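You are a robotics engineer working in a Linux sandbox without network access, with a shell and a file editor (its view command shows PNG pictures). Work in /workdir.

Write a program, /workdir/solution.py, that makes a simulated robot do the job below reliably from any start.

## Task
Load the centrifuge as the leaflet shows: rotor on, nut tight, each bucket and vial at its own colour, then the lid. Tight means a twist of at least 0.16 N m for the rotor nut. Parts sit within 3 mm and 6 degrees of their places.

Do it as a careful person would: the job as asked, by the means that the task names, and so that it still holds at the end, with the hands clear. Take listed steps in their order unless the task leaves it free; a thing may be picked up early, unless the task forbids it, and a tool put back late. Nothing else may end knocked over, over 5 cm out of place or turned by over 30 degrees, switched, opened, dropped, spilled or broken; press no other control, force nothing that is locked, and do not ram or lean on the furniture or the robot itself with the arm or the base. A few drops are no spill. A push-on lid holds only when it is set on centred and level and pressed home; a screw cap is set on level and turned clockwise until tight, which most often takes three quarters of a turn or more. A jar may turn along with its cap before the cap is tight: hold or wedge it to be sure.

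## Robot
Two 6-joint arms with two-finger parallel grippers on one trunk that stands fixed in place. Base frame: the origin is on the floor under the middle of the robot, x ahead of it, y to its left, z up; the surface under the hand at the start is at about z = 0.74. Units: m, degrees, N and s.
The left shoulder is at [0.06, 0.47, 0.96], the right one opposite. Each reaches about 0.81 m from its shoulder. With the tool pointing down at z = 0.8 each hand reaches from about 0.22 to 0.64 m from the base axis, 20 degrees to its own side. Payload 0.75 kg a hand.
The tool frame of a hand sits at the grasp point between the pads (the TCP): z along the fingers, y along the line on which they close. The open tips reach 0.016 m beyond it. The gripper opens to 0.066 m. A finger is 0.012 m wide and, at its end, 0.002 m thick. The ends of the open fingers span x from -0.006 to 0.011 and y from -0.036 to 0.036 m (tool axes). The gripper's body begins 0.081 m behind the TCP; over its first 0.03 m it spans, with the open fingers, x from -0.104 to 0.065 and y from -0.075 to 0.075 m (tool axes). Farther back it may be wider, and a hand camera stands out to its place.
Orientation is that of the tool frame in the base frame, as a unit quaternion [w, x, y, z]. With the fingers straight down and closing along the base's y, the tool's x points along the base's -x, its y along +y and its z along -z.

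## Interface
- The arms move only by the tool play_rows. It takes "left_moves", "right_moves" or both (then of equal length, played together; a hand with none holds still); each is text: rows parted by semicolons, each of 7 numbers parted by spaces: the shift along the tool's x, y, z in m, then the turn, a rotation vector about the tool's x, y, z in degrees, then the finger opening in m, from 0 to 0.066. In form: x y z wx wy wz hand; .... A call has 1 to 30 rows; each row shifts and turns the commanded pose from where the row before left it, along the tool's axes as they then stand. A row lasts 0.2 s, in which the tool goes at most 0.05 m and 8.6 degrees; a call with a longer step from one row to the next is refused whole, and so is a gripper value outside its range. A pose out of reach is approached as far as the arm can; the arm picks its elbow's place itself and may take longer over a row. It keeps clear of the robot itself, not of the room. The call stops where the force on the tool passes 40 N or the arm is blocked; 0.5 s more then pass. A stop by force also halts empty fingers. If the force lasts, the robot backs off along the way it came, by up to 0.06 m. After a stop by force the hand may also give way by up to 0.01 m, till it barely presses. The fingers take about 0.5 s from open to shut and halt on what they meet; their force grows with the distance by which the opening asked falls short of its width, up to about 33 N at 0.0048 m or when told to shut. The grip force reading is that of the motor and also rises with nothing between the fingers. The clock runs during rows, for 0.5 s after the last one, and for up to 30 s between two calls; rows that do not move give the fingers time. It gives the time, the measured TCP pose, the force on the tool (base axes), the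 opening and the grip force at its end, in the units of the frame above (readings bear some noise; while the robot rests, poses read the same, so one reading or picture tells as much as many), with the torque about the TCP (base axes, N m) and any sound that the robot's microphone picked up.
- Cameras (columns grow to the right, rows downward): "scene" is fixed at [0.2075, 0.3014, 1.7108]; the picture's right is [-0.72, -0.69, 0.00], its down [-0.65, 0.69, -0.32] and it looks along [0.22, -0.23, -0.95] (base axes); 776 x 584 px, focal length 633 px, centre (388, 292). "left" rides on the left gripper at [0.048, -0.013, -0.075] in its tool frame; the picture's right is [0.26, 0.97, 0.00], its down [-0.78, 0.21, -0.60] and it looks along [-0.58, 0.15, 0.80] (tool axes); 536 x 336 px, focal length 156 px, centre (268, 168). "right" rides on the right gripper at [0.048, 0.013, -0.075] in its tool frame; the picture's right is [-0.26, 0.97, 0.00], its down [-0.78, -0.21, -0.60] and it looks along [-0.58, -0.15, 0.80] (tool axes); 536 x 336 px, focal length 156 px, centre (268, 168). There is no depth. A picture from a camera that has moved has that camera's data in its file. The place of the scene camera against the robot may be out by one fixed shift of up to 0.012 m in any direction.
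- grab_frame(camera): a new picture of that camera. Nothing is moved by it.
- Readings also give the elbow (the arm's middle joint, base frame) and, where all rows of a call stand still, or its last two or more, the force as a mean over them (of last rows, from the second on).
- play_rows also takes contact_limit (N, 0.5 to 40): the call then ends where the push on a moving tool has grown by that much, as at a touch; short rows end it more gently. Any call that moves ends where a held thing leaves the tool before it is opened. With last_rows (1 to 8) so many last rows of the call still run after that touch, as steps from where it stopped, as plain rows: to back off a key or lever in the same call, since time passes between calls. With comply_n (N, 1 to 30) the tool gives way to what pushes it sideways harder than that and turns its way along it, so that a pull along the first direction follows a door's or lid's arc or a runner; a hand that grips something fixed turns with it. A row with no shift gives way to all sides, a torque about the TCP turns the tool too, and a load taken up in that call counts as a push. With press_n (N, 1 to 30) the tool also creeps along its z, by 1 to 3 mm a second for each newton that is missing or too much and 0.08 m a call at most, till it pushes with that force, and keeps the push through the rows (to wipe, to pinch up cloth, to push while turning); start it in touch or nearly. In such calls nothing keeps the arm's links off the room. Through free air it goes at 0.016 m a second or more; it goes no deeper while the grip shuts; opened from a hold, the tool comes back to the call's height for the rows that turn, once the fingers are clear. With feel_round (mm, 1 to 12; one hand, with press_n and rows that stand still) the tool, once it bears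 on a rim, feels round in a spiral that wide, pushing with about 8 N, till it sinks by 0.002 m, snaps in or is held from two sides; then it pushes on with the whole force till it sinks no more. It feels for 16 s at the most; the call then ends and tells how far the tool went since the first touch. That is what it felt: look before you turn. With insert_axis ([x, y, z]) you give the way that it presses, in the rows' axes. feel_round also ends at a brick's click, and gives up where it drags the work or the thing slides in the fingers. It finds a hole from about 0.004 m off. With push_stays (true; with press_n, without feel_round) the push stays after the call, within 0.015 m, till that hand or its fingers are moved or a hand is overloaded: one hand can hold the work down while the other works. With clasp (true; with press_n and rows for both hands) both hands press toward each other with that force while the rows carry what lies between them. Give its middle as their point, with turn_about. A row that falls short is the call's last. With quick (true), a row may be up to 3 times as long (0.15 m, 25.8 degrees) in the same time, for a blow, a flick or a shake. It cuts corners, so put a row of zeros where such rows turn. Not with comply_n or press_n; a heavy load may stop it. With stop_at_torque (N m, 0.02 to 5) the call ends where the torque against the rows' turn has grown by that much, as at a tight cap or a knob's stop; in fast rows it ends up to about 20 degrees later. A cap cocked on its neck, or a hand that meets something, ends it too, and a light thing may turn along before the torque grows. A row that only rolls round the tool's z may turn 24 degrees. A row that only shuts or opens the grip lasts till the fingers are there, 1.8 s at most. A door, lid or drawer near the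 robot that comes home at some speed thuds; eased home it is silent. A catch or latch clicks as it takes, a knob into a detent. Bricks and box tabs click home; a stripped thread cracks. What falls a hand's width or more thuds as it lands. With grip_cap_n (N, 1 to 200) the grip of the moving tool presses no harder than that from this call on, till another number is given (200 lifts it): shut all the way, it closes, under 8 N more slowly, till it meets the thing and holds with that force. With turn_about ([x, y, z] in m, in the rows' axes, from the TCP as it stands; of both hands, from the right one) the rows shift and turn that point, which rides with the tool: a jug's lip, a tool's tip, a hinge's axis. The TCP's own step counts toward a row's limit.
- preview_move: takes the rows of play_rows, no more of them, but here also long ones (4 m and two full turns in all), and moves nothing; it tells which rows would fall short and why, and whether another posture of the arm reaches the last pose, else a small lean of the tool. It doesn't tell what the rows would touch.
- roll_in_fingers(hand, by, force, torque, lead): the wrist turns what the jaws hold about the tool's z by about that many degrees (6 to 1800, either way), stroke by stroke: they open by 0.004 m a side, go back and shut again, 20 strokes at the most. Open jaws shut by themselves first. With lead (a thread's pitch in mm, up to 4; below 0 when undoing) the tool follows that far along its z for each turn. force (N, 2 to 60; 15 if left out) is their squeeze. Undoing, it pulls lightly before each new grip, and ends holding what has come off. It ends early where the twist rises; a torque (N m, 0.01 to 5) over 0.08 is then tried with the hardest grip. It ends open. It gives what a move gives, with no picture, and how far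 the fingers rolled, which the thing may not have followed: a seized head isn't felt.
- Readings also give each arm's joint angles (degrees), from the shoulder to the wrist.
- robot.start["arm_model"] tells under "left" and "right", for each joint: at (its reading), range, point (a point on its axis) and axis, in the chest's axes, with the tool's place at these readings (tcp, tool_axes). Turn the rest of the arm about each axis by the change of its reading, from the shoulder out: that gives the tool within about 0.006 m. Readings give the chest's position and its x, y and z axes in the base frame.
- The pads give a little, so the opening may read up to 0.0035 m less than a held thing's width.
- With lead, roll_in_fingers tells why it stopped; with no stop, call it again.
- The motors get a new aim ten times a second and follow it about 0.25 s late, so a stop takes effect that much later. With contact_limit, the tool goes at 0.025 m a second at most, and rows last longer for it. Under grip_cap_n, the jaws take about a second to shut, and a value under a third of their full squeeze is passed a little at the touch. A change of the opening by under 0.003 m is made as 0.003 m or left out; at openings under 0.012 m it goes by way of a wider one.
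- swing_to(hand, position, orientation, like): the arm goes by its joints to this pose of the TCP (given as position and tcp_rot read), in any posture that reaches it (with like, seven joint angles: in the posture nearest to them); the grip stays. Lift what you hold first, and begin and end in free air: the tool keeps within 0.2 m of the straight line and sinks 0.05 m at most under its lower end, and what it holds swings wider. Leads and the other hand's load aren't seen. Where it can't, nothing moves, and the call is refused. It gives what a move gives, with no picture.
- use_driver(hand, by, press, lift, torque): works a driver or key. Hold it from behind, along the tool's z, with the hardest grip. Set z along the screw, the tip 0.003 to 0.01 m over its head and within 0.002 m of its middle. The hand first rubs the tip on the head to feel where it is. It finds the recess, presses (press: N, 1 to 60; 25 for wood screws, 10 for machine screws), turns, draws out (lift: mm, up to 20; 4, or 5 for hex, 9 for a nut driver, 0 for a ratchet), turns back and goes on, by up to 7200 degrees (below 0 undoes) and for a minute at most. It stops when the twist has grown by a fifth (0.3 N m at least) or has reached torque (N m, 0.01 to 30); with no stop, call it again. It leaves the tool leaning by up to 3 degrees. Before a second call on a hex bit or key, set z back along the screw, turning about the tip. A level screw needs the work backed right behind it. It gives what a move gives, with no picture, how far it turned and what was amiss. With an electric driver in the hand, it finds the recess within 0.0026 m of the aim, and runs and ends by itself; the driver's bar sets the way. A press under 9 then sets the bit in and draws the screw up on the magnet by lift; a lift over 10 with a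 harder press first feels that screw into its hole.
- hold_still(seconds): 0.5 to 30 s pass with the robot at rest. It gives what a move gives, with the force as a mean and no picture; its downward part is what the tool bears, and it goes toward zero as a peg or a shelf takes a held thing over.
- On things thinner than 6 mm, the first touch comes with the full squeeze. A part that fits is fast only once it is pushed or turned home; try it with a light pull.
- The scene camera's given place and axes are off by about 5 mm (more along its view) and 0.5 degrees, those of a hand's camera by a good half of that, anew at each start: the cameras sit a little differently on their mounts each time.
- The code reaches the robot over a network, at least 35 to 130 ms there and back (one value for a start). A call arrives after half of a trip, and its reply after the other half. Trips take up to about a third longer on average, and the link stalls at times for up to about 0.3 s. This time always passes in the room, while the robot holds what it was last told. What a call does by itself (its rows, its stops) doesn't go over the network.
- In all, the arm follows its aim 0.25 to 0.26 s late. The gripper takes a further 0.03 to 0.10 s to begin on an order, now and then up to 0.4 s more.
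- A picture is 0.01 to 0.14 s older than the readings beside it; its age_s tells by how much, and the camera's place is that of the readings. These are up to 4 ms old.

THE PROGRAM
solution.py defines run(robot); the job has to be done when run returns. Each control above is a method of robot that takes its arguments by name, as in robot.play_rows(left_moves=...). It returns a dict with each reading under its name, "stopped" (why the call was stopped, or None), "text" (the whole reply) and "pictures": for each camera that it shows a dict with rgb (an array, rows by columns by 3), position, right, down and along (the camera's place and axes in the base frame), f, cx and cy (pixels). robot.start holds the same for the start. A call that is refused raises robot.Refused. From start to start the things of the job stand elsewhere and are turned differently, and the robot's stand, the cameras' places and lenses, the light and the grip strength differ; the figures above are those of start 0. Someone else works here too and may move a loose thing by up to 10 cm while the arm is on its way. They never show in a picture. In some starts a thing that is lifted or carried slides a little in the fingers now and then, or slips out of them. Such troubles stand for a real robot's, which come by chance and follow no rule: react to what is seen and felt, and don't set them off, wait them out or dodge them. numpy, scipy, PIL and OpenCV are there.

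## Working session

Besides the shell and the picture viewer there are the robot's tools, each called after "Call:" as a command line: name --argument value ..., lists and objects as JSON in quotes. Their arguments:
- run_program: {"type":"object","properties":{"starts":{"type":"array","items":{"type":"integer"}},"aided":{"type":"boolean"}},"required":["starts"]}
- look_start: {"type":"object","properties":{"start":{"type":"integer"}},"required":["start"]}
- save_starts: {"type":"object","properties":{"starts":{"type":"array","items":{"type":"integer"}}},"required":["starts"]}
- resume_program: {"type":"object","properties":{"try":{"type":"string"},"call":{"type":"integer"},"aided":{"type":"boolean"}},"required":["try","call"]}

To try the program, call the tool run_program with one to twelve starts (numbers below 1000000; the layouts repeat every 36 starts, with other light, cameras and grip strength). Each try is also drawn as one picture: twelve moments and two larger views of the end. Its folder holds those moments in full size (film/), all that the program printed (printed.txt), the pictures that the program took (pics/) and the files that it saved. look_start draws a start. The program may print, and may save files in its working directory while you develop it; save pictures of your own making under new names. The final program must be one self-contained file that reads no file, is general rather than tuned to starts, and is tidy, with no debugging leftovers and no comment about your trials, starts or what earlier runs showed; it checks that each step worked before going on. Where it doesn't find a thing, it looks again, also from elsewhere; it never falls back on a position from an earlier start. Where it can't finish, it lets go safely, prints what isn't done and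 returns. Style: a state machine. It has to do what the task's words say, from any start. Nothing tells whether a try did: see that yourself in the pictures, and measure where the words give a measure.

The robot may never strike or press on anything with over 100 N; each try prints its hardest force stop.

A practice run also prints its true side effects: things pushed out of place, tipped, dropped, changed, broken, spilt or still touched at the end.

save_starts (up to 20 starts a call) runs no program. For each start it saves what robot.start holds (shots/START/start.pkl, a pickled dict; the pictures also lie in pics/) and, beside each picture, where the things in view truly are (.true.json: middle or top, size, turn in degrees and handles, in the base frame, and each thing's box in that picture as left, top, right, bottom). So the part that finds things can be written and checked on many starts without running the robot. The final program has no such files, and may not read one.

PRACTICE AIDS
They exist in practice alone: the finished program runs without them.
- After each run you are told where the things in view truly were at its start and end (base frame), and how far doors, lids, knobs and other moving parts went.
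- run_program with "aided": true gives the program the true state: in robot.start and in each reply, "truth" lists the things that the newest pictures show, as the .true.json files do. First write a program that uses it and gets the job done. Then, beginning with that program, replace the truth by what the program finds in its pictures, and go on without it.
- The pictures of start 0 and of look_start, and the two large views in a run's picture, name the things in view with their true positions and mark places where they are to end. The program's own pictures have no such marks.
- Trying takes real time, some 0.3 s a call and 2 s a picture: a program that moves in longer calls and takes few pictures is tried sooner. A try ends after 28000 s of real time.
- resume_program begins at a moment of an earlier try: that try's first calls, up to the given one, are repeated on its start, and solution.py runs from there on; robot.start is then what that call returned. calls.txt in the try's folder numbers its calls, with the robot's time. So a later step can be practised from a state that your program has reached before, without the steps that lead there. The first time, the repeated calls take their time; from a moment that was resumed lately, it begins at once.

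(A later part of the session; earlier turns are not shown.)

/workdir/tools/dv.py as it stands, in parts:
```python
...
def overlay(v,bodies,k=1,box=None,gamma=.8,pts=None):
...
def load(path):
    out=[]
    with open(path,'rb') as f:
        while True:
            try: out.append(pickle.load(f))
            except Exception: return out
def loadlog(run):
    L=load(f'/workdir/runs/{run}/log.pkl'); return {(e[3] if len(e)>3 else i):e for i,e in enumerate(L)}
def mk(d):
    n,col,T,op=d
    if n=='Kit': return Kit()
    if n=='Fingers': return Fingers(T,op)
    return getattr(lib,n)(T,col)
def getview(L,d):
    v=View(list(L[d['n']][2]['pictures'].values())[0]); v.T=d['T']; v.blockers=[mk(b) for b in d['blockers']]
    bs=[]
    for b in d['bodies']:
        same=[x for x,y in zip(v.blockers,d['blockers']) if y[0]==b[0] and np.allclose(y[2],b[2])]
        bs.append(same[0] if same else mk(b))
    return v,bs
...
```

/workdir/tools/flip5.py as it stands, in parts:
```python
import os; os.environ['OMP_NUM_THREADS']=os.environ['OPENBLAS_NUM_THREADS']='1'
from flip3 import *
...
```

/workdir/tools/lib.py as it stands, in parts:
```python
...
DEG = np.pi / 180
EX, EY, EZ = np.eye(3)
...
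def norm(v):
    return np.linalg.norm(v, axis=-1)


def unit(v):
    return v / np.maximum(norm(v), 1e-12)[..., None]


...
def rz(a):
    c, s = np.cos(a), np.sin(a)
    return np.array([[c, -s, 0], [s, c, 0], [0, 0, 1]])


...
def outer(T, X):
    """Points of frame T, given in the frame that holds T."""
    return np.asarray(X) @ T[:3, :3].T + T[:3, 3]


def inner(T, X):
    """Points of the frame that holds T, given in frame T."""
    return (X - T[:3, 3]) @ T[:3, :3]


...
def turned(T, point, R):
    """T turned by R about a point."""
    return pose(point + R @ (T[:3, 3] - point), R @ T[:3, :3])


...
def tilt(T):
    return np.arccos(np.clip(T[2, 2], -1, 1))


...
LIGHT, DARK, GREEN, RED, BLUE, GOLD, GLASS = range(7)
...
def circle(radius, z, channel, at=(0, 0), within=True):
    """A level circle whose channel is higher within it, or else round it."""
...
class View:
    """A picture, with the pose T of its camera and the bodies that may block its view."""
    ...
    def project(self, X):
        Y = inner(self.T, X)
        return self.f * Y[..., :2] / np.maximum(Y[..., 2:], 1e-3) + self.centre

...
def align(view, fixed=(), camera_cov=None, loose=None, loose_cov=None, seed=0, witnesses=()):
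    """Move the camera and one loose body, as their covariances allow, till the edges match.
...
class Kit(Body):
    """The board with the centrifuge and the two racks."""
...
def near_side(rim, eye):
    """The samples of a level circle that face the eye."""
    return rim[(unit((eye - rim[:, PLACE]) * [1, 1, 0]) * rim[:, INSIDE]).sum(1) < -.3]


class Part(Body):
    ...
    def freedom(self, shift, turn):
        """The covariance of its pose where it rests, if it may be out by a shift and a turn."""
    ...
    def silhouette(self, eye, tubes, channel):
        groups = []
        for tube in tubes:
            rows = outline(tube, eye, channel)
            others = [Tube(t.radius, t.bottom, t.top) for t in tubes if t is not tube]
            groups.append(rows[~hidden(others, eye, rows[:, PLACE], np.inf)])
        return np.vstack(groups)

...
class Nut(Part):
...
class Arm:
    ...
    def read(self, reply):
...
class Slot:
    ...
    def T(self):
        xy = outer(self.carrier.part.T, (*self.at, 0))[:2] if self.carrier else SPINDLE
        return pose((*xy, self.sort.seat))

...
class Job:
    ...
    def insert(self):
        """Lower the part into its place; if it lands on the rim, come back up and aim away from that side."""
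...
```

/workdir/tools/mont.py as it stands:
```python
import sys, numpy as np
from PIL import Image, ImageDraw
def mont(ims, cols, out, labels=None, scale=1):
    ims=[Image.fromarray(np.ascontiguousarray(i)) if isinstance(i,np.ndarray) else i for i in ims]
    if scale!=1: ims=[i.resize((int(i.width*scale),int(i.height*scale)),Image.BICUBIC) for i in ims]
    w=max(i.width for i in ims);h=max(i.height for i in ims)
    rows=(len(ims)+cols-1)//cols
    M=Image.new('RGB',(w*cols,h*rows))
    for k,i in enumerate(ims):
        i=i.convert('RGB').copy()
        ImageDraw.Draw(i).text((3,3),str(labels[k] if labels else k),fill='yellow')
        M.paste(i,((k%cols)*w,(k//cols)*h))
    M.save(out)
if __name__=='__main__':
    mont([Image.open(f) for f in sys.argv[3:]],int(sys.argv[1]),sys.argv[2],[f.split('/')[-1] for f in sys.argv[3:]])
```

```bash
cd /workdir/runs && for r in 042_start720 042_start729; do grep -E "####|== approach|plan |SETBACK|stock - \['|stock - \[\] \+ \['rotor n" $r/trace.txt | cut -c1-170 | head -40; done
```

```text
  3   stock - [] + ['rotor nut[-118.  255.    8.] t0 d815', 'lid[116. 241.  26.] t6 d690', 'red vial[-144.  124.   30.] t0 d683', 'blue bucket[-135. -116.   23.] t0 d662'
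 14 == approach t31 rotor nut[-118.  255.    8.] t0 d815
 14   plan left lean -45 cost 3.9 op39 [-119.3    5.7   12.6] 0.0 False
 34 == approach t70 rotor nut[-125.   -1.   12.] t90 d819
 34   plan left lean 68 cost 1.3 op39 [-119.3    5.7   12.6] 0.0 False
 37 == approach t79 rotor nut[-126.   -2.   11.] t91 d731
 37   plan right lean -67 cost 1.1 op39 [-119.3    5.7   12.6] 0.0 False
 41 == approach t96 rotor nut[-127.   -2.   13.] t92 d1104
 41   plan left lean 45 cost 10.7 op39 [-72.9 379.8   6. ] 0.0 False
 65 SETBACK the rotor nut did not stay where it was put
 73 #### FLIPPED rotor nut[-71. 379.  -2.] t180 d400
 77   stock - ['blue vial[-190.  157.   -3.] t87 d748', 'blue vial[-62. 200.  30.] t0 d716', 'red vial[-62. 148.  30.] t0 d667'] + ['rotor nut[-72. 377.  -2.] t180 d286']
 82   stock - ['rotor nut[-72. 377.  -2.] t180 d286'] + ['rotor nut[-72. 377.  -2.] t0 d523', 'blue vial[-191.  158.   -1.] t87 d645', 'blue vial[-62. 200.  30.] t0 d582'
 84 == approach t195 rotor nut[-72. 377.  -2.] t0 d436
 84   plan left lean 15 cost 1.8 op39 [ 35.   0. 117.] 0.002 True
 96 #### UPRIGHT IN HAND back
107   stock - [] + ['rotor nut[-73. 272.   8.] t0 d779']
109 == approach t240 rotor nut[-73. 272.   8.] t0 d779
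109   plan left lean 15 cost 1.4 op39 [ 35.   0. 117.] 0.002 True
121 #### UPRIGHT IN HAND dropped
 14 == approach t30 rotor nut[-146.  261.    8.] t0 d611
 14   plan left lean -45 cost 4.2 op39 [-117.    -0.    12.6] 0.0 False
 35 == approach t69 rotor nut[-124.    1.   13.] t91 d922
 35   plan left lean -90 cost 0.4 op39 [-117.    -0.    12.6] 0.0 False
 37 == approach t74 rotor nut[-123.   -0.   12.] t90 d781
 37   plan left lean -82 cost 0.4 op39 [-117.    -0.    12.6] 0.0 False
 49 SETBACK the left arm was stopped in row 5 (left hand): the held thing left the tool; the commanded pose is now the measured one
 56   stock - [] + ['rotor nut[-150.   -9.    8.] t0 d504']
 58 == approach t124 rotor nut[-150.   -9.    8.] t0 d504
 58   plan left lean -45 cost 4.9 op39 [-117.    -0.    12.6] 0.0 False
 60   stock - ['rotor nut[-151.   -9.    8.] t0 d757'] + ['rotor nut[-149.   -9.    8.] t178 d552']
 60 #### FLIPPED rotor nut[-149.   -9.    8.] t178 d552
 65   stock - [] + ['rotor nut[-150.   -8.    8.] t179 d233']
 67 == approach t160 rotor nut[-150.   -8.    8.] t179 d233
 67   plan left lean 45 cost 40.8 op39 [-133.     0.    12.6] 0.0 False
 87 == approach t206 rotor nut[-122.   -7.   13.] t89 d689
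 87   plan left lean 90 cost 23.6 op39 [-119.3    5.7   12.6] 0.0 False
 89 == approach t216 rotor nut[-122.   -7.   12.] t90 d924
 89   plan left lean 90 cost 23.6 op39 [-119.3    5.7   12.6] 0.0 False
110 == approach t259 rotor nut[-123.   -0.   12.] t89 d1082
110   plan right lean -45 cost 14.0 op39 [-125.  -90.    0.] 0.0 False
114 == approach t278 rotor nut[-122.   -5.    9.] t89 d907
114   plan right lean -45 cost 15.6 op39 [-125.  -90.    0.] 0.0 False
135 == approach t323 rotor nut[-124.  -87.    8.] t0 d724
135   plan left lean 30 cost 4.1 op39 [ 35.   0. 117.] 0.002 True
148 #### UPRIGHT IN HAND back
159   stock - [] + ['rotor nut[-124.   78.    8.] t0 d433']
161 == approach t379 rotor nut[-124.   78.    8.] t0 d433
161   plan left lean 38 cost 4.9 op39 [ 35.   0. 117.] 0.002 True
173 #### UPRIGHT IN HAND dropped
```

```bash
cd /workdir/tools && sed -n '/ 41 == approach/,/ 96 ####/p' ../runs/042_start720/trace.txt | grep -v "move err" | cut -c1-170; python - <<'E'
from dv import *
run='042_start720'; L=loadlog(run); V=load(f'/workdir/runs/{run}/views.pkl'); ims=[]; lab=[]
for n in (43,49,55,58,60,62,65,73,77,82,86,96):
    ds=[d for d in V if d['n']==n and any(b[0]=='Nut' for b in d['bodies'])]
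    if not ds: continue
    v,bs=getview(L,ds[-1]); b=[b for b in bs if isinstance(b,Nut)][0]; u=v.project(b.middle); r=34
    for marks in (0,1): ims.append(overlay(v,[b]*marks,4,(u[0]-r,u[1]-r,u[0]+r,u[1]+r))); lab.append('%d t%.0f'%(n,tilt(b.T)/DEG))
mont(ims,6,'/workdir/view/a.png',lab)
E
```

```text
 41 == approach t96 rotor nut[-127.   -2.   13.] t92 d1104
 41   plan left lean 45 cost 10.7 op39 [-72.9 379.8   6. ] 0.0 False
 44   look 36/37 d[-0.2  0.1  0.5]0.1
 44   stock - [] + []
 44 == grasp t116 
 46   look 33/34 d[-0.   0.1 -0.1]0.1 rotor nut 60/60 [-0.4  0.3  0.5]1.4 z12.4
 48   look 31/32 d[0.1 0.2 0. ]0.0 rotor nut 55/58 [-0.3  0.1  0.3]1.4 z12.7
 52   look 23/24 d[ 0.1 -0.2  0. ]0.0 rotor nut 48/49 [-0.2  0.5 -0. ]0.6 z12.7
 54   look 29/29 d[-0.1 -0.   0. ]0.1
 54     held 49/51 50/52[ 0.1 -0.   0. ][ 0. -0.  0.]
 54 == set_down t129 
 56   look 41/44 d[0.8 2.6 1.6]0.2
 56     held 63/149 65/149 32/65 39/56 45/162 36/118 35/50 25/47[-0.  0.  0.][-0.  0. -0.] off[ 7.4  2.1 37.8]t178.0
 58   look 19/19 d[-0.   0.   0.1]0.0
 58     held 69/149 68/148[ 0. -0.  0.][ 0.  -0.1  0. ] off[ 2.6 -0.2 14. ]t179.1
 59   STAB err [ 1.7 -0.9  6.7] 0.6 F [-7.1  1.8 13.4] tq-0.02 op24.3
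 60   look 16/16 d[-0.   0.1 -0.1]0.0
 60     held 66/149 66/149 27/66 36/56 53/176 35/126 32/139 19/47[ 0.1 -0.  -0. ][-0.  0. -0.] off[ 1.6 -0.8  4.6]t179.6
 61   STAB err [ 2.  -0.7  8.5] 0.4 F [-8.8  1.9 20.2] tq-0.03 op24.3
 62   look 16/16 d[-0.  -0.1  0. ]0.0
 62     held 64/150 66/149 29/67 31/55 33/53 40/104 33/129 23/47[ 0.4  0.1 -0.3][-0.   0.1 -0. ] off[ 1.9 -0.7  3.8]t179.7
 62 == release t141 
 64 == check t145 rotor nut[-71. 379.  -2.] t180 d1205
 65   look 41/41 d[-0.4 -0.1 -0.2]0.2 rotor nut 57/129 [-0.8 -0.1  2. ]2.0 z6.0
 65 SETBACK the rotor nut did not stay where it was put
 65 == recover t145 
 67 == survey t148 
 71   stock - [] + []
 71 == review t156 
 73   look 179/188 d[1.4 0.3 1.4]0.5
 73 == search t164 
 73 #### FLIPPED rotor nut[-71. 379.  -2.] t180 d400
 73 == survey t164 
 77   stock - ['blue vial[-190.  157.   -3.] t87 d748', 'blue vial[-62. 200.  30.] t0 d716', 'red vial[-62. 148.  30.] t0 d667'] + ['rotor nut[-72. 377.  -2.] t180 d286']
 77 == review t172 
 80   look 281/291 d[2.4 0.3 1.1]0.5
 80 == search t184 
 82   look 121/128 d[-1.4  0.9 -0.8]0.1
 82   stock - ['rotor nut[-72. 377.  -2.] t180 d286'] + ['rotor nut[-72. 377.  -2.] t0 d523', 'blue vial[-191.  158.   -1.] t87 d645', 'blue vial[-62. 200.  30.] t0 d582'
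 84   look 96/117 d[ 0.1  0.1 -0.1]0.1
 84   stock - [] + ['red vial[-62. 148.  30.] t0 d654']
 84 == choose t195 
 84 == approach t195 rotor nut[-72. 377.  -2.] t0 d436
 84   plan left lean 15 cost 1.8 op39 [ 35.   0. 117.] 0.002 True
 86   look 23/24 d[-0.  -0.2  0. ]0.0
 86   stock - [] + []
 86 == grasp t201 
 88   look 19/19 d[-0.  -0.  -0.6]0.2 rotor nut 79/88 [-0. -0.  0.]0.0 z-10.0
 90   look 14/14 d[ 0.1  0.1 -0.3]0.2 rotor nut 85/93 [-0.   0.2  0. ]0.0 z-10.0
 94   look 18/18 d[-0.1  0.2  0.3]0.1 rotor nut 78/86 [ 0.4 -1.1  0. ]0.0 z-10.0
 96   look 29/30 d[-0.1 -0.1 -0.1]0.2
 96     held 73/85 76/85[-0. -0.  0.][ 0.  -0.1 -0. ]
 96 #### UPRIGHT IN HAND back
```

View /workdir/view/a.png

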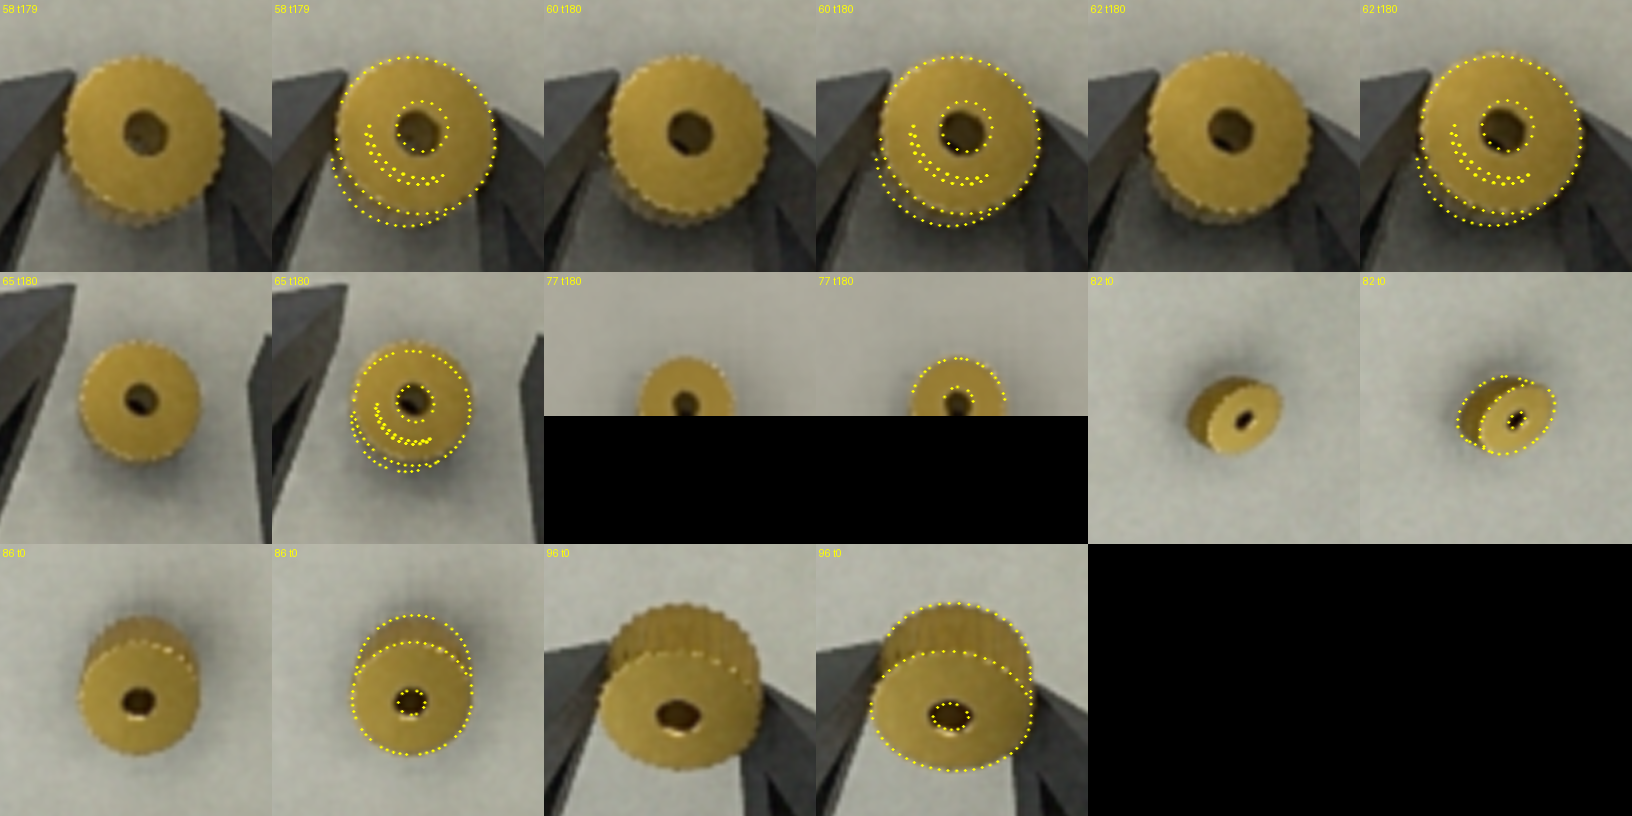

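```bash
cd /workdir/tools && cat > nv.py <<'E'
from dv import *
def nv(run,ns,cols=6,r=34):
    L=loadlog(run); V=load(f'/workdir/runs/{run}/views.pkl'); ims=[]; lab=[]
    for n in ns:
        ds=[d for d in V if d['n']==n and any(b[0]=='Nut' for b in d['bodies'])]
        if not ds: continue
        v,bs=getview(L,ds[-1]); b=[b for b in bs if isinstance(b,Nut)][0]; u=v.project(b.middle)
        for marks in (0,1): ims.append(overlay(v,[b]*marks,4,(u[0]-r,u[1]-r,u[0]+r,u[1]+r))); lab.append('%d t%.0f h%.0f'%(n,tilt(b.T)/DEG,np.arctan2(b.T[1,2],b.T[0,2])/DEG))
    mont(ims,cols,'/workdir/view/a.png',lab)
if __name__=='__main__': nv(sys.argv[1],eval(sys.argv[2]))
E
python nv.py 042_start720 "range(31,55)"
```

```text
(no output)
```

View /workdir/view/a.png

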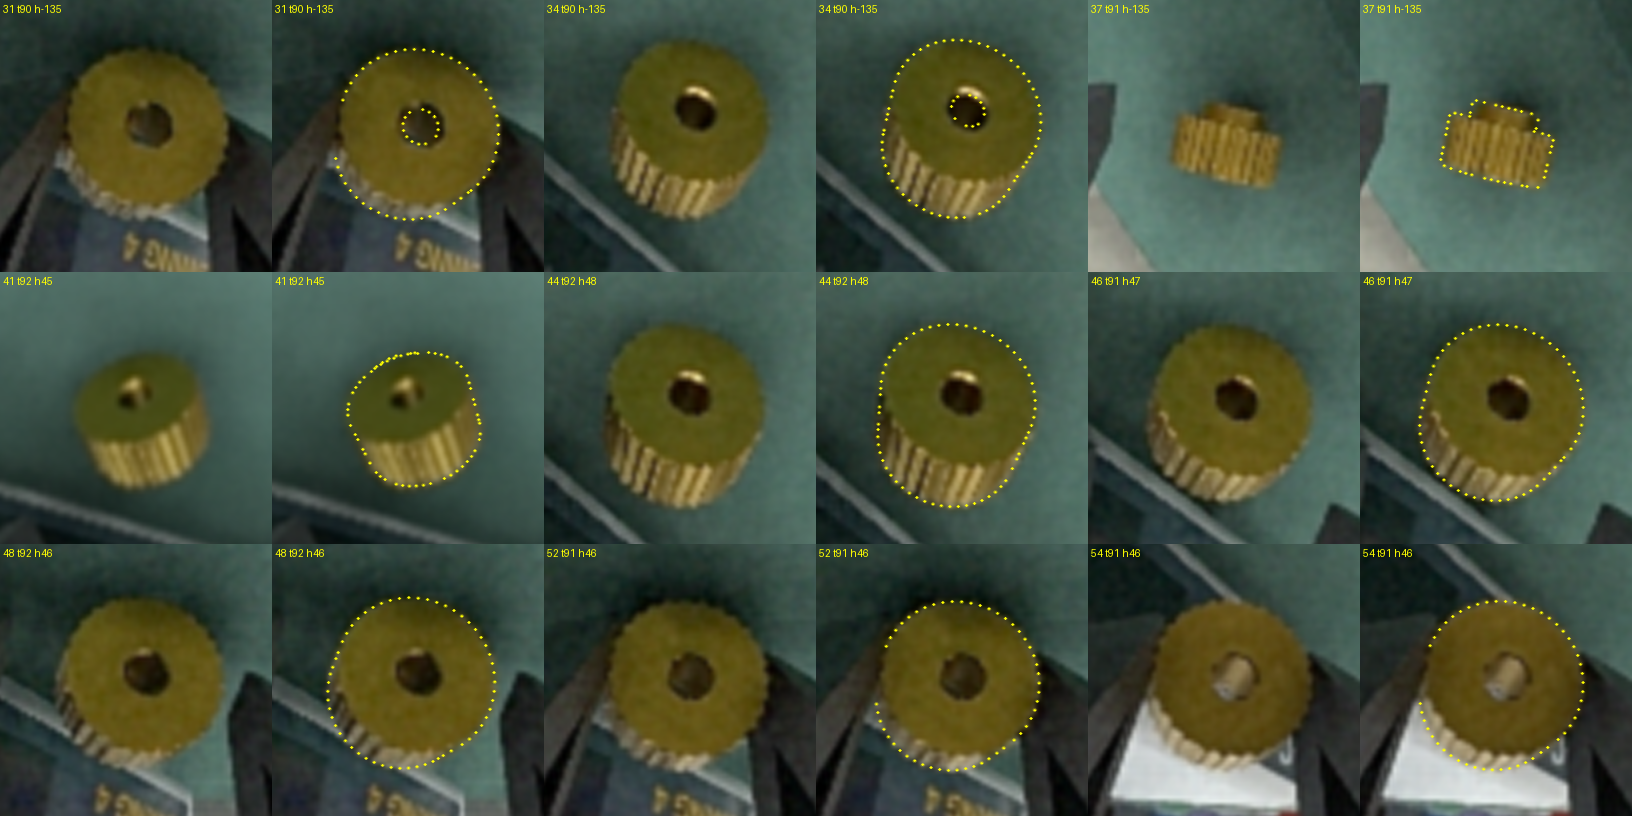

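```bash
cd /workdir/tools && cat > lyset.py <<'E'
from dv import *
import os
out=[]
for run in [r for r in sorted(os.listdir('/workdir/runs')) if r[:3] in('041','042')]:
    T=open(f'/workdir/runs/{run}/trace.txt').read().split('\n'); st=None; ns={}
    for l in T:
        if '==' in l: st=l.split()[2]
        elif ' look' in l and st in('approach','check','search'): ns[int(l.split()[0])]=st
    L=loadlog(run); V={d['n']:d for d in load(f'/workdir/runs/{run}/views.pkl')}; seen=[]
    for n,st in ns.items():
        d=V.get(n); b=d and [b for b in d['bodies'] if b[0]=='Nut']
        if not b or not 70*DEG<tilt(b[0][2])<110*DEG: continue
        eye=inner(b[0][2],d['T'][:3,3]); a=np.arcsin(unit(eye-EZ*.008)[2])/DEG; cam=list(L[n][2]['pictures'])[0]
        if sum(c==cam and abs(a-x)<6 for c,x in seen)>=3: continue
        seen.append((cam,a)); out.append(dict(run=run,n=n,T=b[0][2],a=a,views=[(list(L[n][2]['pictures'].values())[0],d)]))
    print(run,len(seen),sorted(round(a) for _,a in seen),flush=True)
S=pickle.load(open('/workdir/view/nutset.pkl','rb'))
for c in S:
    if c['views'] and c['ok'] and 70*DEG<tilt(c['T'])<110*DEG:
        d=c['views'][-1][1]; c['a']=np.arcsin(unit(inner(c['T'],d['T'][:3,3])-EZ*.008)[2])/DEG; c['views']=c['views'][-1:]; out.append(c)
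print(len(out)); pickle.dump(out,open('/workdir/view/lyset.pkl','wb'))
ims=[];lab=[]
for c in [c for c in out if c['a']<-10][:35]:
    pic,d=c['views'][0]; v=View(pic); v.T=d['T']; u=v.project(outer(c['T'],EZ*.008)); r=28
    ims.append(overlay(v,[],4,(u[0]-r,u[1]-r,u[0]+r,u[1]+r))); lab.append('%s %d a%.0f'%(c['run'][-3:],c['n'],c['a']))
mont(ims,7,'/workdir/view/a.png',lab)
E
python lyset.py
```

```text
041_start721 6 [-53, -45, -17, -16, -16, 9]
042_start720 4 [-53, -43, -3, 54]
042_start722 7 [24, 24, 25, 26, 27, 28, 54]
042_start723 13 [-43, -42, -40, -3, -1, -1, 9, 14, 37, 41, 41, 53, 56]
042_start726 13 [-51, -42, -36, 2, 3, 37, 39, 43, 45, 46, 53, 57, 57]
042_start727 7 [-2, 0, 0, 38, 38, 39, 52]
042_start728 21 [-22, -3, -2, -1, 11, 20, 20, 24, 26, 26, 27, 27, 28, 30, 36, 37, 37, 39, 40, 41, 59]
042_start729 9 [-51, -18, -17, -16, 21, 26, 52, 53, 54]
042_start731 13 [-44, -43, -2, -1, 0, 39, 40, 42, 45, 47, 52, 52, 54]
98
```

View /workdir/view/a.png

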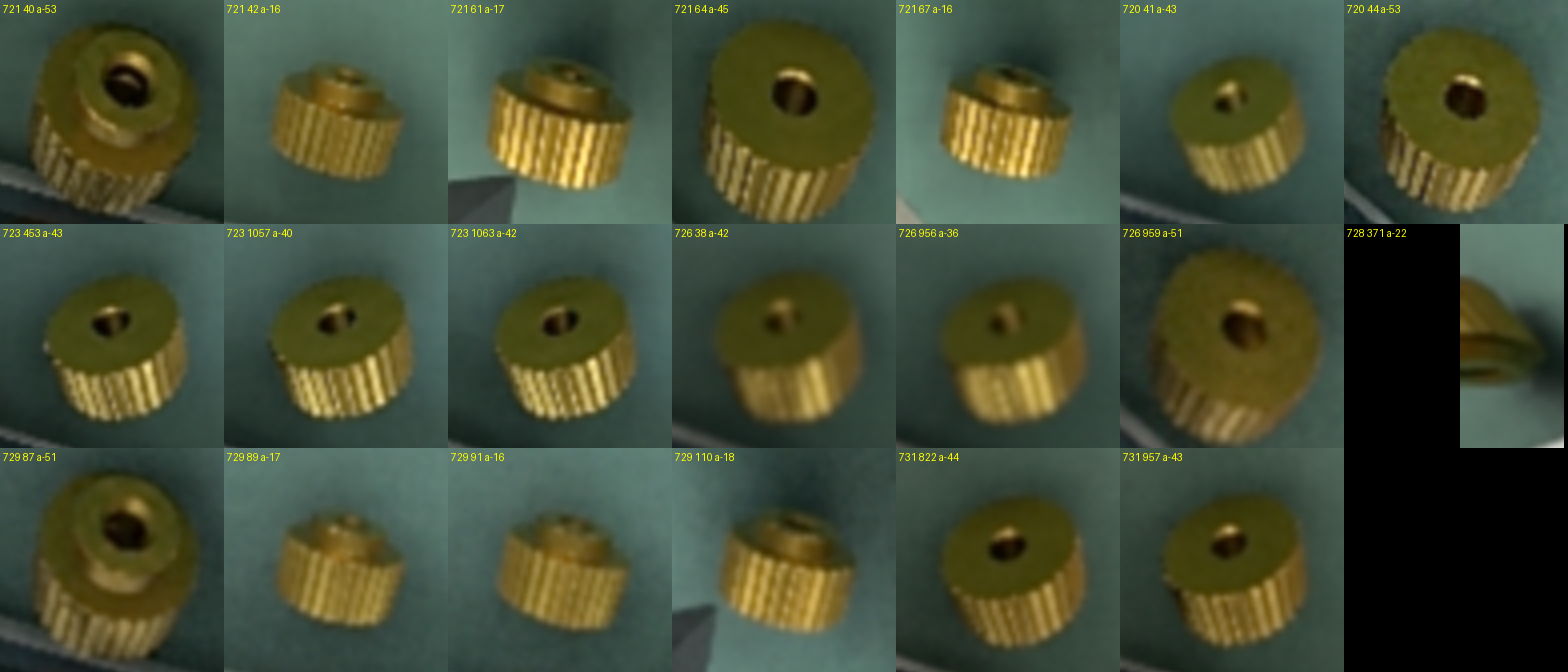

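```bash
cd /workdir/tools && cat > ly2.py <<'E'
import os; os.environ['OMP_NUM_THREADS']=os.environ['OPENBLAS_NUM_THREADS']='1'
from dv import *
cv2.setNumThreads(1); kit=Kit()
S=pickle.load(open('/workdir/view/lyset.pkl','rb'))
FLIP={('721',64),('720',41),('720',44),('723',453),('723',1057),('723',1063),('726',38),('726',956),('726',959),('731',822),('731',957)}
def opp(T): return turned(T,outer(T,EZ*.010),rz(np.pi))
for c in S:
    if (c['run'][-3:],c['n']) in FLIP: c['T']=opp(c['T']); c['a']=-c['a']
    pic,d=c['views'][0]; v=View(pic); v.T=d['T']; v.blockers=[mk(b) for b in d['blockers'] if b[0]!='Nut']; c['v']=v
def mkedges(top,wb,wc,foot=.0039):
    def edges(self,eye):
        collar, head = self.solids
        rows = [self.silhouette(eye, self.solids, GOLD)]
        if eye[2]>head.top+.2*norm(eye[:2]): rows+=[circle(top,head.top,DARK)]*wb
        if eye[2]<-.2*norm(eye[:2]):
            rows+=[circle(foot,0,DARK)]*wb*(foot>0)
            rows+=[near_side(circle(collar.radius,collar.top,LIGHT),eye),near_side(circle(collar.radius,0,DARK),eye)]*wc
        return np.vstack(rows)
    return edges
def sc(v,T):
    p=Nut(T); f=align(v,loose=p,loose_cov=p.freedom(.003,10*DEG)); return f.hits[1]-.6*(f.samples[1]-f.hits[1]),f.hits[1]/max(f.samples[1],1)
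if __name__=='__main__':
  for var in eval(sys.argv[1]):
    Nut.edges=mkedges(*var); R=np.array([(c['a'],*sc(c['v'],c['T']),*sc(c['v'],opp(c['T']))) for c in S]); m=R[:,1]-R[:,3]
    print(var,'share %.2f'%R[:,2].mean(),*('| %s %s med %.0f'%(k,np.sort(m[s])[:5].round().astype(int),np.median(m[s])) for k,s in (('foot',R[:,0]<-12),('side',abs(R[:,0])<=12),('head',R[:,0]>12))),flush=True)
E
(python ly2.py "[(.0028,1,0,0),(.0028,1,0),(.0032,1,0),(.0035,1,0),(.0032,2,0)]" > /tmp/f0.txt & python ly2.py "[(.0032,1,1),(.0032,1,2),(.0032,1,3),(.0035,1,2),(.0032,2,2)]" > /tmp/f1.txt; wait); cat /tmp/f0.txt /tmp/f1.txt
python - <<'E'
import sys; sys.path.insert(0,'/workdir/tools')
from ly2 import *
ims=[];lab=[]
for c in [c for c in S if c['a']>12][:70]:
    v=c['v']; u=v.project(outer(c['T'],EZ*.008)); r=25
    ims.append(overlay(v,[],3,(u[0]-r,u[1]-r,u[0]+r,u[1]+r))); lab.append('%s %d a%.0f'%(c['run'][-3:],c['n'],c['a']))
mont(ims,10,'/workdir/view/a.png',lab)
E
```

```text
(0.0028, 1, 0, 0) share 0.90 | foot [ 0  4  6 17 23] med 23 | side [ 3 10 10 10 11] med 19 | head [-7 -6 -5 -3 -3] med 10
(0.0028, 1, 0) share 0.89 | foot [ 4  5  6 17 21] med 21 | side [ 3 10 10 10 12] med 19 | head [3 4 5 7 8] med 18
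(0.0032, 1, 0) share 0.90 | foot [ 3  4  9 19 22] med 22 | side [ 3 10 10 10 12] med 19 | head [-2  5  5  9 11] med 22
(0.0035, 1, 0) share 0.88 | foot [ 4  5  6 19 21] med 21 | side [ 3 10 10 10 12] med 19 | head [-8  3  4  5  6] med 18
(0.0032, 2, 0) share 0.89 | foot [-8  9 18 19 26] med 26 | side [ 3 10 10 10 12] med 19 | head [16 17 19 20 22] med 38
(0.0032, 1, 1) share 0.89 | foot [ 5  7 12 26 26] med 26 | side [ 3 10 10 10 12] med 19 | head [14 15 16 19 20] med 33
(0.0032, 1, 2) share 0.89 | foot [ 5 15 23 26 29] med 29 | side [ 3 10 10 10 12] med 19 | head [15 26 27 28 28] med 38
(0.0032, 1, 3) share 0.89 | foot [ 5 23 25 30 30] med 30 | side [ 3 10 10 10 12] med 19 | head [15 31 32 32 34] med 44
(0.0035, 1, 2) share 0.87 | foot [ 5 17 20 27 28] med 28 | side [ 3 10 10 10 12] med 19 | head [17 21 24 26 26] med 34
(0.0032, 2, 2) share 0.88 | foot [-2 15 15 24 26] med 26 | side [ 3 10 10 10 12] med 19 | head [17 34 36 42 43] med 53
```

```bash
cd /workdir && grep -n "class Nut" -A95 src/40_parts.py | head -150
```

```text
107:class Nut(Part):
108-    kind, grip_height, tilts, edge_tilt = "rotor nut", .0115, (0, np.pi, 49 * DEG, 90 * DEG), 8 * DEG
109-    seat, entry, let_go, proud = SEAT + .024, .011, (.002,), .009
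110-    solids = (Tube(.008, 0, .004), Tube(.0126, .004, .016))
111-
112-    def patches(self):
113-        return [(GOLD, 1, rings(tube)) for tube in self.solids]
114-
115-    def edges(self, eye):
116-        collar, head = self.solids
117-        rows = [self.silhouette(eye, self.solids, GOLD), self.top_edges(eye, head, .0028)]
118-        if tilt(self.T) > 150 * DEG and eye[2] < 0:
119-            # Upside down, the collar's side shows as a dark crescent between two lit faces.
120-            # Little else tells it from an upright nut, so the crescent counts threefold.
121-            crescent = [circle(collar.radius, collar.top, DARK), circle(collar.radius, 0, LIGHT)]
122-            rims = np.vstack([circle(head.radius, head.bottom, LIGHT), *crescent * 3])
123-            rows += [near_side(rims, eye), circle(.0039, 0, DARK)]
124-        return np.vstack(rows)
125-
126-
127-class Bucket(Part):
128-    kind, grip_height, tilts = "bucket", .043, (0, 83 * DEG)
129-    count, seat, entry, let_go, deep = 2, .066, .035, (.005, .013, .02), .025
130-    play = variances(.0012, .0012, 0, 0, 0, 0)
131-    solids = (Tube(.008, 0, .0035), Tube(.0107, .0035, .0355), Tube(.0145, .0355, .0465))
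132-
133-    def patches(self):
134-        return [(COLOURS[self.colour], 1, rings(tube)) for tube in self.solids]
135-
136-    def edges(self, eye):
137-        rows = self.silhouette(eye, self.solids, COLOURS[self.colour])
138-        if self.T[2, 3] > HOUSING.high[2] + .005 and self.T[2, 3] < self.seat + .012:
139-            # In the rotor it stands on a ring of its own colour, which swallows its lower outline.
140-            rows = rows[rows[:, 2] > self.height - 1e-4]
141-        return np.vstack([rows, self.top_edges(eye, self.solids[2], .0086)])
142-
143-
144-class Vial(Part):
145-    kind, grip_height, tilts = "vial", .055, (0, 88 * DEG)
146-    count, seat, entry, let_go, deep = 2, .069, .043, (.003, .012, .02), .025
147-    solids = (Tube(.0078, 0, .0485), Tube(.0088, .0485, .0605))
148-    liquids = {"red": Tube(.007, .006, .04), "blue": Tube(.007, .006, .0265)}
149-
150-    def patches(self):
151-        return [(COLOURS[self.colour], strength, rings(tube))
152-                for tube, strength in ((self.liquids[self.colour], .35), (self.solids[1], 1))]
153-
154-    def edges(self, eye):
155-        tubes, channel = (self.liquids[self.colour], self.solids[1]), COLOURS[self.colour]
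156-        if not self.lying and any(abs(box.high[2] - self.T[2, 3]) < .004 and box.distance(self.T[:3, 3] / (1, 1, 2)) < 0
157-                                  for box in BLOCKS):
158-            # On a white top nothing but the cap stands out.
159-            return np.vstack([outline(tubes[1], eye, channel), self.top_edges(eye, tubes[1])])
160-        rows = self.silhouette(eye, tubes, channel)
161-        # From the side the round foot shows by its liquid, from above by its milky glass.
162-        foot = dome(.0072, eye, channel) if self.lying else dome(.0078, eye, LIGHT)
163-        return np.vstack([rows[rows[:, 2] > .0065], foot, *(self.top_edges(eye, tube) for tube in tubes)])
164-
165-
166-class Lid(Part):
167-    """It is clear but for its knob."""
168-    kind, grip_height, edge_tilt, overhang = "lid", .049, 4 * DEG, .07
169-    seat, entry, let_go, deep, proud, astray = .1045, .007, (-.003,), .003, .003, .0035
170-    solids = (Tube(.086, 0, .036), Tube(.0128, .036, .0567))
171-
172-    def hides(self, eye, X):
173-        return self.solids[1].hides(inner(self.T, eye), inner(self.T, X), 1.0)
174-
175-    def patches(self):
176-        return [(DARK, 1, rings(self.solids[1]))]
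177-
178-    def edges(self, eye):
179-        return np.vstack([outline(self.solids[1], eye, DARK), outline(self.solids[0], eye, GLASS)])
```

```bash
cd /workdir && cat tools/ly2.py; cat build.py; cat tools/ed.py
```

```text
import os; os.environ['OMP_NUM_THREADS']=os.environ['OPENBLAS_NUM_THREADS']='1'
from dv import *
cv2.setNumThreads(1); kit=Kit()
S=pickle.load(open('/workdir/view/lyset.pkl','rb'))
FLIP={('721',64),('720',41),('720',44),('723',453),('723',1057),('723',1063),('726',38),('726',956),('726',959),('731',822),('731',957)}
def opp(T): return turned(T,outer(T,EZ*.010),rz(np.pi))
for c in S:
    if (c['run'][-3:],c['n']) in FLIP: c['T']=opp(c['T']); c['a']=-c['a']
    pic,d=c['views'][0]; v=View(pic); v.T=d['T']; v.blockers=[mk(b) for b in d['blockers'] if b[0]!='Nut']; c['v']=v
def mkedges(top,wb,wc,foot=.0039):
    def edges(self,eye):
        collar, head = self.solids
        rows = [self.silhouette(eye, self.solids, GOLD)]
        if eye[2]>head.top+.2*norm(eye[:2]): rows+=[circle(top,head.top,DARK)]*wb
        if eye[2]<-.2*norm(eye[:2]):
            rows+=[circle(foot,0,DARK)]*wb*(foot>0)
            rows+=[near_side(circle(collar.radius,collar.top,LIGHT),eye),near_side(circle(collar.radius,0,DARK),eye)]*wc
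        return np.vstack(rows)
    return edges
def sc(v,T):
    p=Nut(T); f=align(v,loose=p,loose_cov=p.freedom(.003,10*DEG)); return f.hits[1]-.6*(f.samples[1]-f.hits[1]),f.hits[1]/max(f.samples[1],1)
if __name__=='__main__':
  for var in eval(sys.argv[1]):
    Nut.edges=mkedges(*var); R=np.array([(c['a'],*sc(c['v'],c['T']),*sc(c['v'],opp(c['T']))) for c in S]); m=R[:,1]-R[:,3]
    print(var,'share %.2f'%R[:,2].mean(),*('| %s %s med %.0f'%(k,np.sort(m[s])[:5].round().astype(int),np.median(m[s])) for k,s in (('foot',R[:,0]<-12),('side',abs(R[:,0])<=12),('head',R[:,0]>12))),flush=True)
"""build.py [lib] [--ck runs/X/ck_N.pkl] [extra.py ...] : joins src/*.py into solution.py (with experiments appended) and lib.py"""
import glob,sys,base64,zlib
src=''.join(open(f).read() for f in sorted(glob.glob('/workdir/src/*.py')))
open('/workdir/tools/lib.py','w').write(src)
a=sys.argv[1:]
if a[:1]==['lib']: sys.exit()
ck=None
if '--ck' in a:
    i=a.index('--ck'); ck=base64.b64encode(zlib.compress(open(a[i+1],'rb').read())).decode(); del a[i:i+2]
if a: src+='\n\nCK=%r\n'%ck
for f in a: src+='\n\n'+open(f).read()
open('/workdir/solution.py','w').write(src)
def sub(f,a,b):
    f='/workdir/'+f if not f.startswith('/') else f
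    s=open(f).read(); assert s.count(a)==1,(f,a,s.count(a)); open(f,'w').write(s.replace(a,b))
def between(f,a,b,new):
    f='/workdir/'+f; s=open(f).read(); assert s.count(a)==1,(f,a,s.count(a)); i=s.index(a); j=s.index(b,i) if b else len(s); open(f,'w').write(s[:i]+new+s[j:])
G,V,K,P,S,A,PL,C,J=['src/%s.py'%n for n in '10_geometry 20_vision 30_kit 40_parts 45_search 50_arm 60_plan 70_cell 80_job'.split()]
```

```bash
cd /workdir && sed -n 1,106p src/40_parts.py; cat tools/flip3.py; cat tools/flip4.py
```

```text
# ---------------------------------------------------------------- the loose parts

COLOURS = {"red": RED, "blue": BLUE}
PAINTS = (RED, BLUE, GOLD, DARK)


def rings(tube, count=20):
    a = np.arange(count) * 2 * np.pi / count
    return np.array([(*(tube.at + tube.radius * np.array([c, s])), z)
                     for z in (tube.bottom, tube.top) for c, s in zip(np.cos(a), np.sin(a))])


def near_side(rim, eye):
    """The samples of a level circle that face the eye."""
    return rim[(unit((eye - rim[:, PLACE]) * [1, 1, 0]) * rim[:, INSIDE]).sum(1) < -.3]


class Part(Body):
    """A part that is round about its z axis, with its origin in the middle of its foot.

    It is gripped on the last of its solids, at grip_height. It can rest on a level top
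    at each of its tilts, and across the board's edge at about edge_tilt. Its patches of
    colour are (paint, strength, points round the patch). In its place its foot is at the
    level seat; it may be seen up to proud above that and astray beside it. It begins to go
    in at entry above the seat, is best let go at one of the heights let_go, and slides home
    by itself from as high as deep.
    """
    faint, sample_pixels = 5.0, 2.0
    kind, grip_height, tilts, edge_tilt, overhang, keyed = "", 0.0, (0,), 0.0, .003, False
    count, seat, entry, let_go, deep, proud, astray = 1, 0.0, 0.0, (0.0,), .009, .006, .006

    def __init__(self, T=None, colour=None):
        super().__init__(T)
        self.colour, self.placed, self.detail, self.views = colour, False, 0.0, []
        self.height, self.width = self.solids[-1].top, 2 * self.solids[-1].radius
        self.radius = max(tube.radius for tube in self.solids)
        self.points = np.vstack([rings(tube) for tube in self.solids])

    def __str__(self):
        return f"{self.colour} {self.kind}" if self.colour else self.kind

    @property
    def middle(self):
        return outer(self.T, EZ * self.height / 2)

    @property
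    def lying(self):
        return tilt(self.T) > 33 * DEG

    @property
    def by_edge(self):
        return -self.overhang < max(abs(self.T[:2, 3]) - BOARD.high[:2]) < self.radius + .004

    @property
    def flat(self):
        """Whether it surely stands upright."""
        return not self.lying and not (self.by_edge and self.edge_tilt)

    def freedom(self, shift, turn):
        """The covariance of its pose where it rests, if it may be out by a shift and a turn."""
        turns = [EZ * turn * (self.keyed or self.lying)]
        if self.lying:
            turns.append(self.T[:3, 1] * min(turn, 4 * DEG))
        elif not self.flat:
            turns += [EX * self.edge_tilt, EY * self.edge_tilt]
        spread = np.array([np.r_[np.cross(axis, self.T[:3, 3] - self.middle), axis] for axis in turns])
        return spread.T @ spread + variances(shift, shift, .002 * (not self.flat), 0, 0, 0)

    def silhouette(self, eye, tubes, channel):
        groups = []
        for tube in tubes:
            rows = outline(tube, eye, channel)
            others = [Tube(t.radius, t.bottom, t.top) for t in tubes if t is not tube]
            groups.append(rows[~hidden(others, eye, rows[:, PLACE], np.inf)])
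        return np.vstack(groups)

    def top_edges(self, eye, tube, bore=0.0):
        """Where the lit top of a tube meets its darker side, and its dark bore."""
        rim = near_side(circle(tube.radius, tube.top, LIGHT), eye)
        rows = np.vstack([rim[:len(rim) * (not self.lying)], circle(bore, tube.top, DARK)[:99 * (bore > 0)]])
        return rows[:len(rows) * int(eye[2] > tube.top + .2 * norm(eye[:2]))]


class Rotor(Part):
    """Its blue holes lie along x and its red ones along y."""
    kind, grip_height, keyed = "rotor", .0195, True
    seat, entry, let_go = SEAT, .0235, (0.0,)
    play = variances(.0003, .0003, .0001, 0, 0, 1.5 * DEG)
    solids = (Tube(.059, 0, .008), Tube(.016, .008, .024))
    pitch = .04
    holes = (("blue", (pitch, 0)), ("blue", (-pitch, 0)), ("red", (0, pitch)), ("red", (0, -pitch)))

    def patches(self):
        return [(COLOURS[colour], strength, rings(Tube(radius, .008, .0085, at=at)))
                for colour, at in self.holes for radius, strength in ((.0176, .7), (.0118, 0))]

    def edges(self, eye):
        rows = [circle(.059, .008, LIGHT)]
        for colour, at in self.holes:
            rows += [circle(.0176, .0085, COLOURS[colour], at), circle(.0125, .0085, COLOURS[colour], at, False)]
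        rows = np.vstack(rows)
        return rows[~hidden(self.solids, eye, rows[:, PLACE])]


from dv import *
kit=Kit()
S=pickle.load(open('/workdir/view/nutset.pkl','rb'))
def gv(pic,d):
    v=View(pic); v.T=d['T']; v.blockers=[mk(b) for b in d['blockers']]; return v
def scores(views,middle):
    vs=[]
    for view in map(copy,views):
        view.blockers=[b for b in view.blockers if not isinstance(b,Part) or norm(b.middle-middle)>.016]; vs.append(view)
    out={}; part=Nut()
    for level,angle in itertools.product(LOW_LEVELS,part.tilts):
        for T in rests(part,level,angle):
            part.T=shifted(T,(middle-outer(T,EZ*part.height/2))*[1,1,0])
            if plausible(part,kit):
                fit=align(vs[-1],loose=part,loose_cov=part.freedom(.003,10*DEG),witnesses=vs[:-1])
                sc=(fit.hits[1]-.6*(fit.samples[1]-fit.hits[1]))*plausible(part,kit); k=round(angle/DEG)
                if sc>out.get(k,(-999,))[0]: out[k]=(int(sc),'%d/%d'%(fit.hits[1],fit.samples[1]))
    return out
if __name__=='__main__':
  D=pickle.load(open('/workdir/view/flip721.pkl','rb'))
  def g2(n):
    v=View(D[n][0]); v.T=D[n][1]; v.blockers=[kit]; return v
  for n in [135,145,147,170,173,175,265,267,272,276,280,284,298,300,303,315,318,325,331,334,349,352]:
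    v=g2(n); s=Search(v,kit,[],LOW_LEVELS); c=(-.11,.34) if n<160 else (-.12,.048) if n<200 else (-.121,-.047)
    f=s.find_single(Nut,s.blobs(GOLD),c,30)
    ang=np.arccos(unit(v.eye-[*c,0])[2])/DEG
    print(n,'view %.0f'%ang,f and 'search t%.0f'%(tilt(f[0].T)/DEG),f and scores([v],f[0].middle),flush=True)
import os; os.environ['OMP_NUM_THREADS']=os.environ['OPENBLAS_NUM_THREADS']='1'
from flip3 import *
cv2.setNumThreads(1)
k=int(sys.argv[1]); NEW=Nut.solids; OLD=(Tube(.0085, 0, .005), Tube(.0126, .005, .016))
for c in S[k::2]:
    if not c['views']: continue
    vs=[gv(*x) for x in c['views']]; middle=outer(c['T'],EZ*.008); t=round(tilt(c['T'])/DEG)
    Nut.solids=OLD; o=scores(vs,middle); o.pop(180,None)
    Nut.solids=NEW; a=scores(vs,middle); b=scores(vs[-1:],middle)
    def top(d):
        r=sorted(d.items(),key=lambda x:-x[1][0]); return (r[0][0],r[0][1][0],r[1][0],r[1][1][0]) if len(r)>1 else (r[0][0],r[0][1][0],-1,0) if r else (-1,0,-1,0)
    print(c['run'],c['n'],int(c['ok']),t,len(vs),*top(o),*top(a),a.get(180,(0,))[0],*top(b),b.get(180,(0,))[0],flush=True)
```

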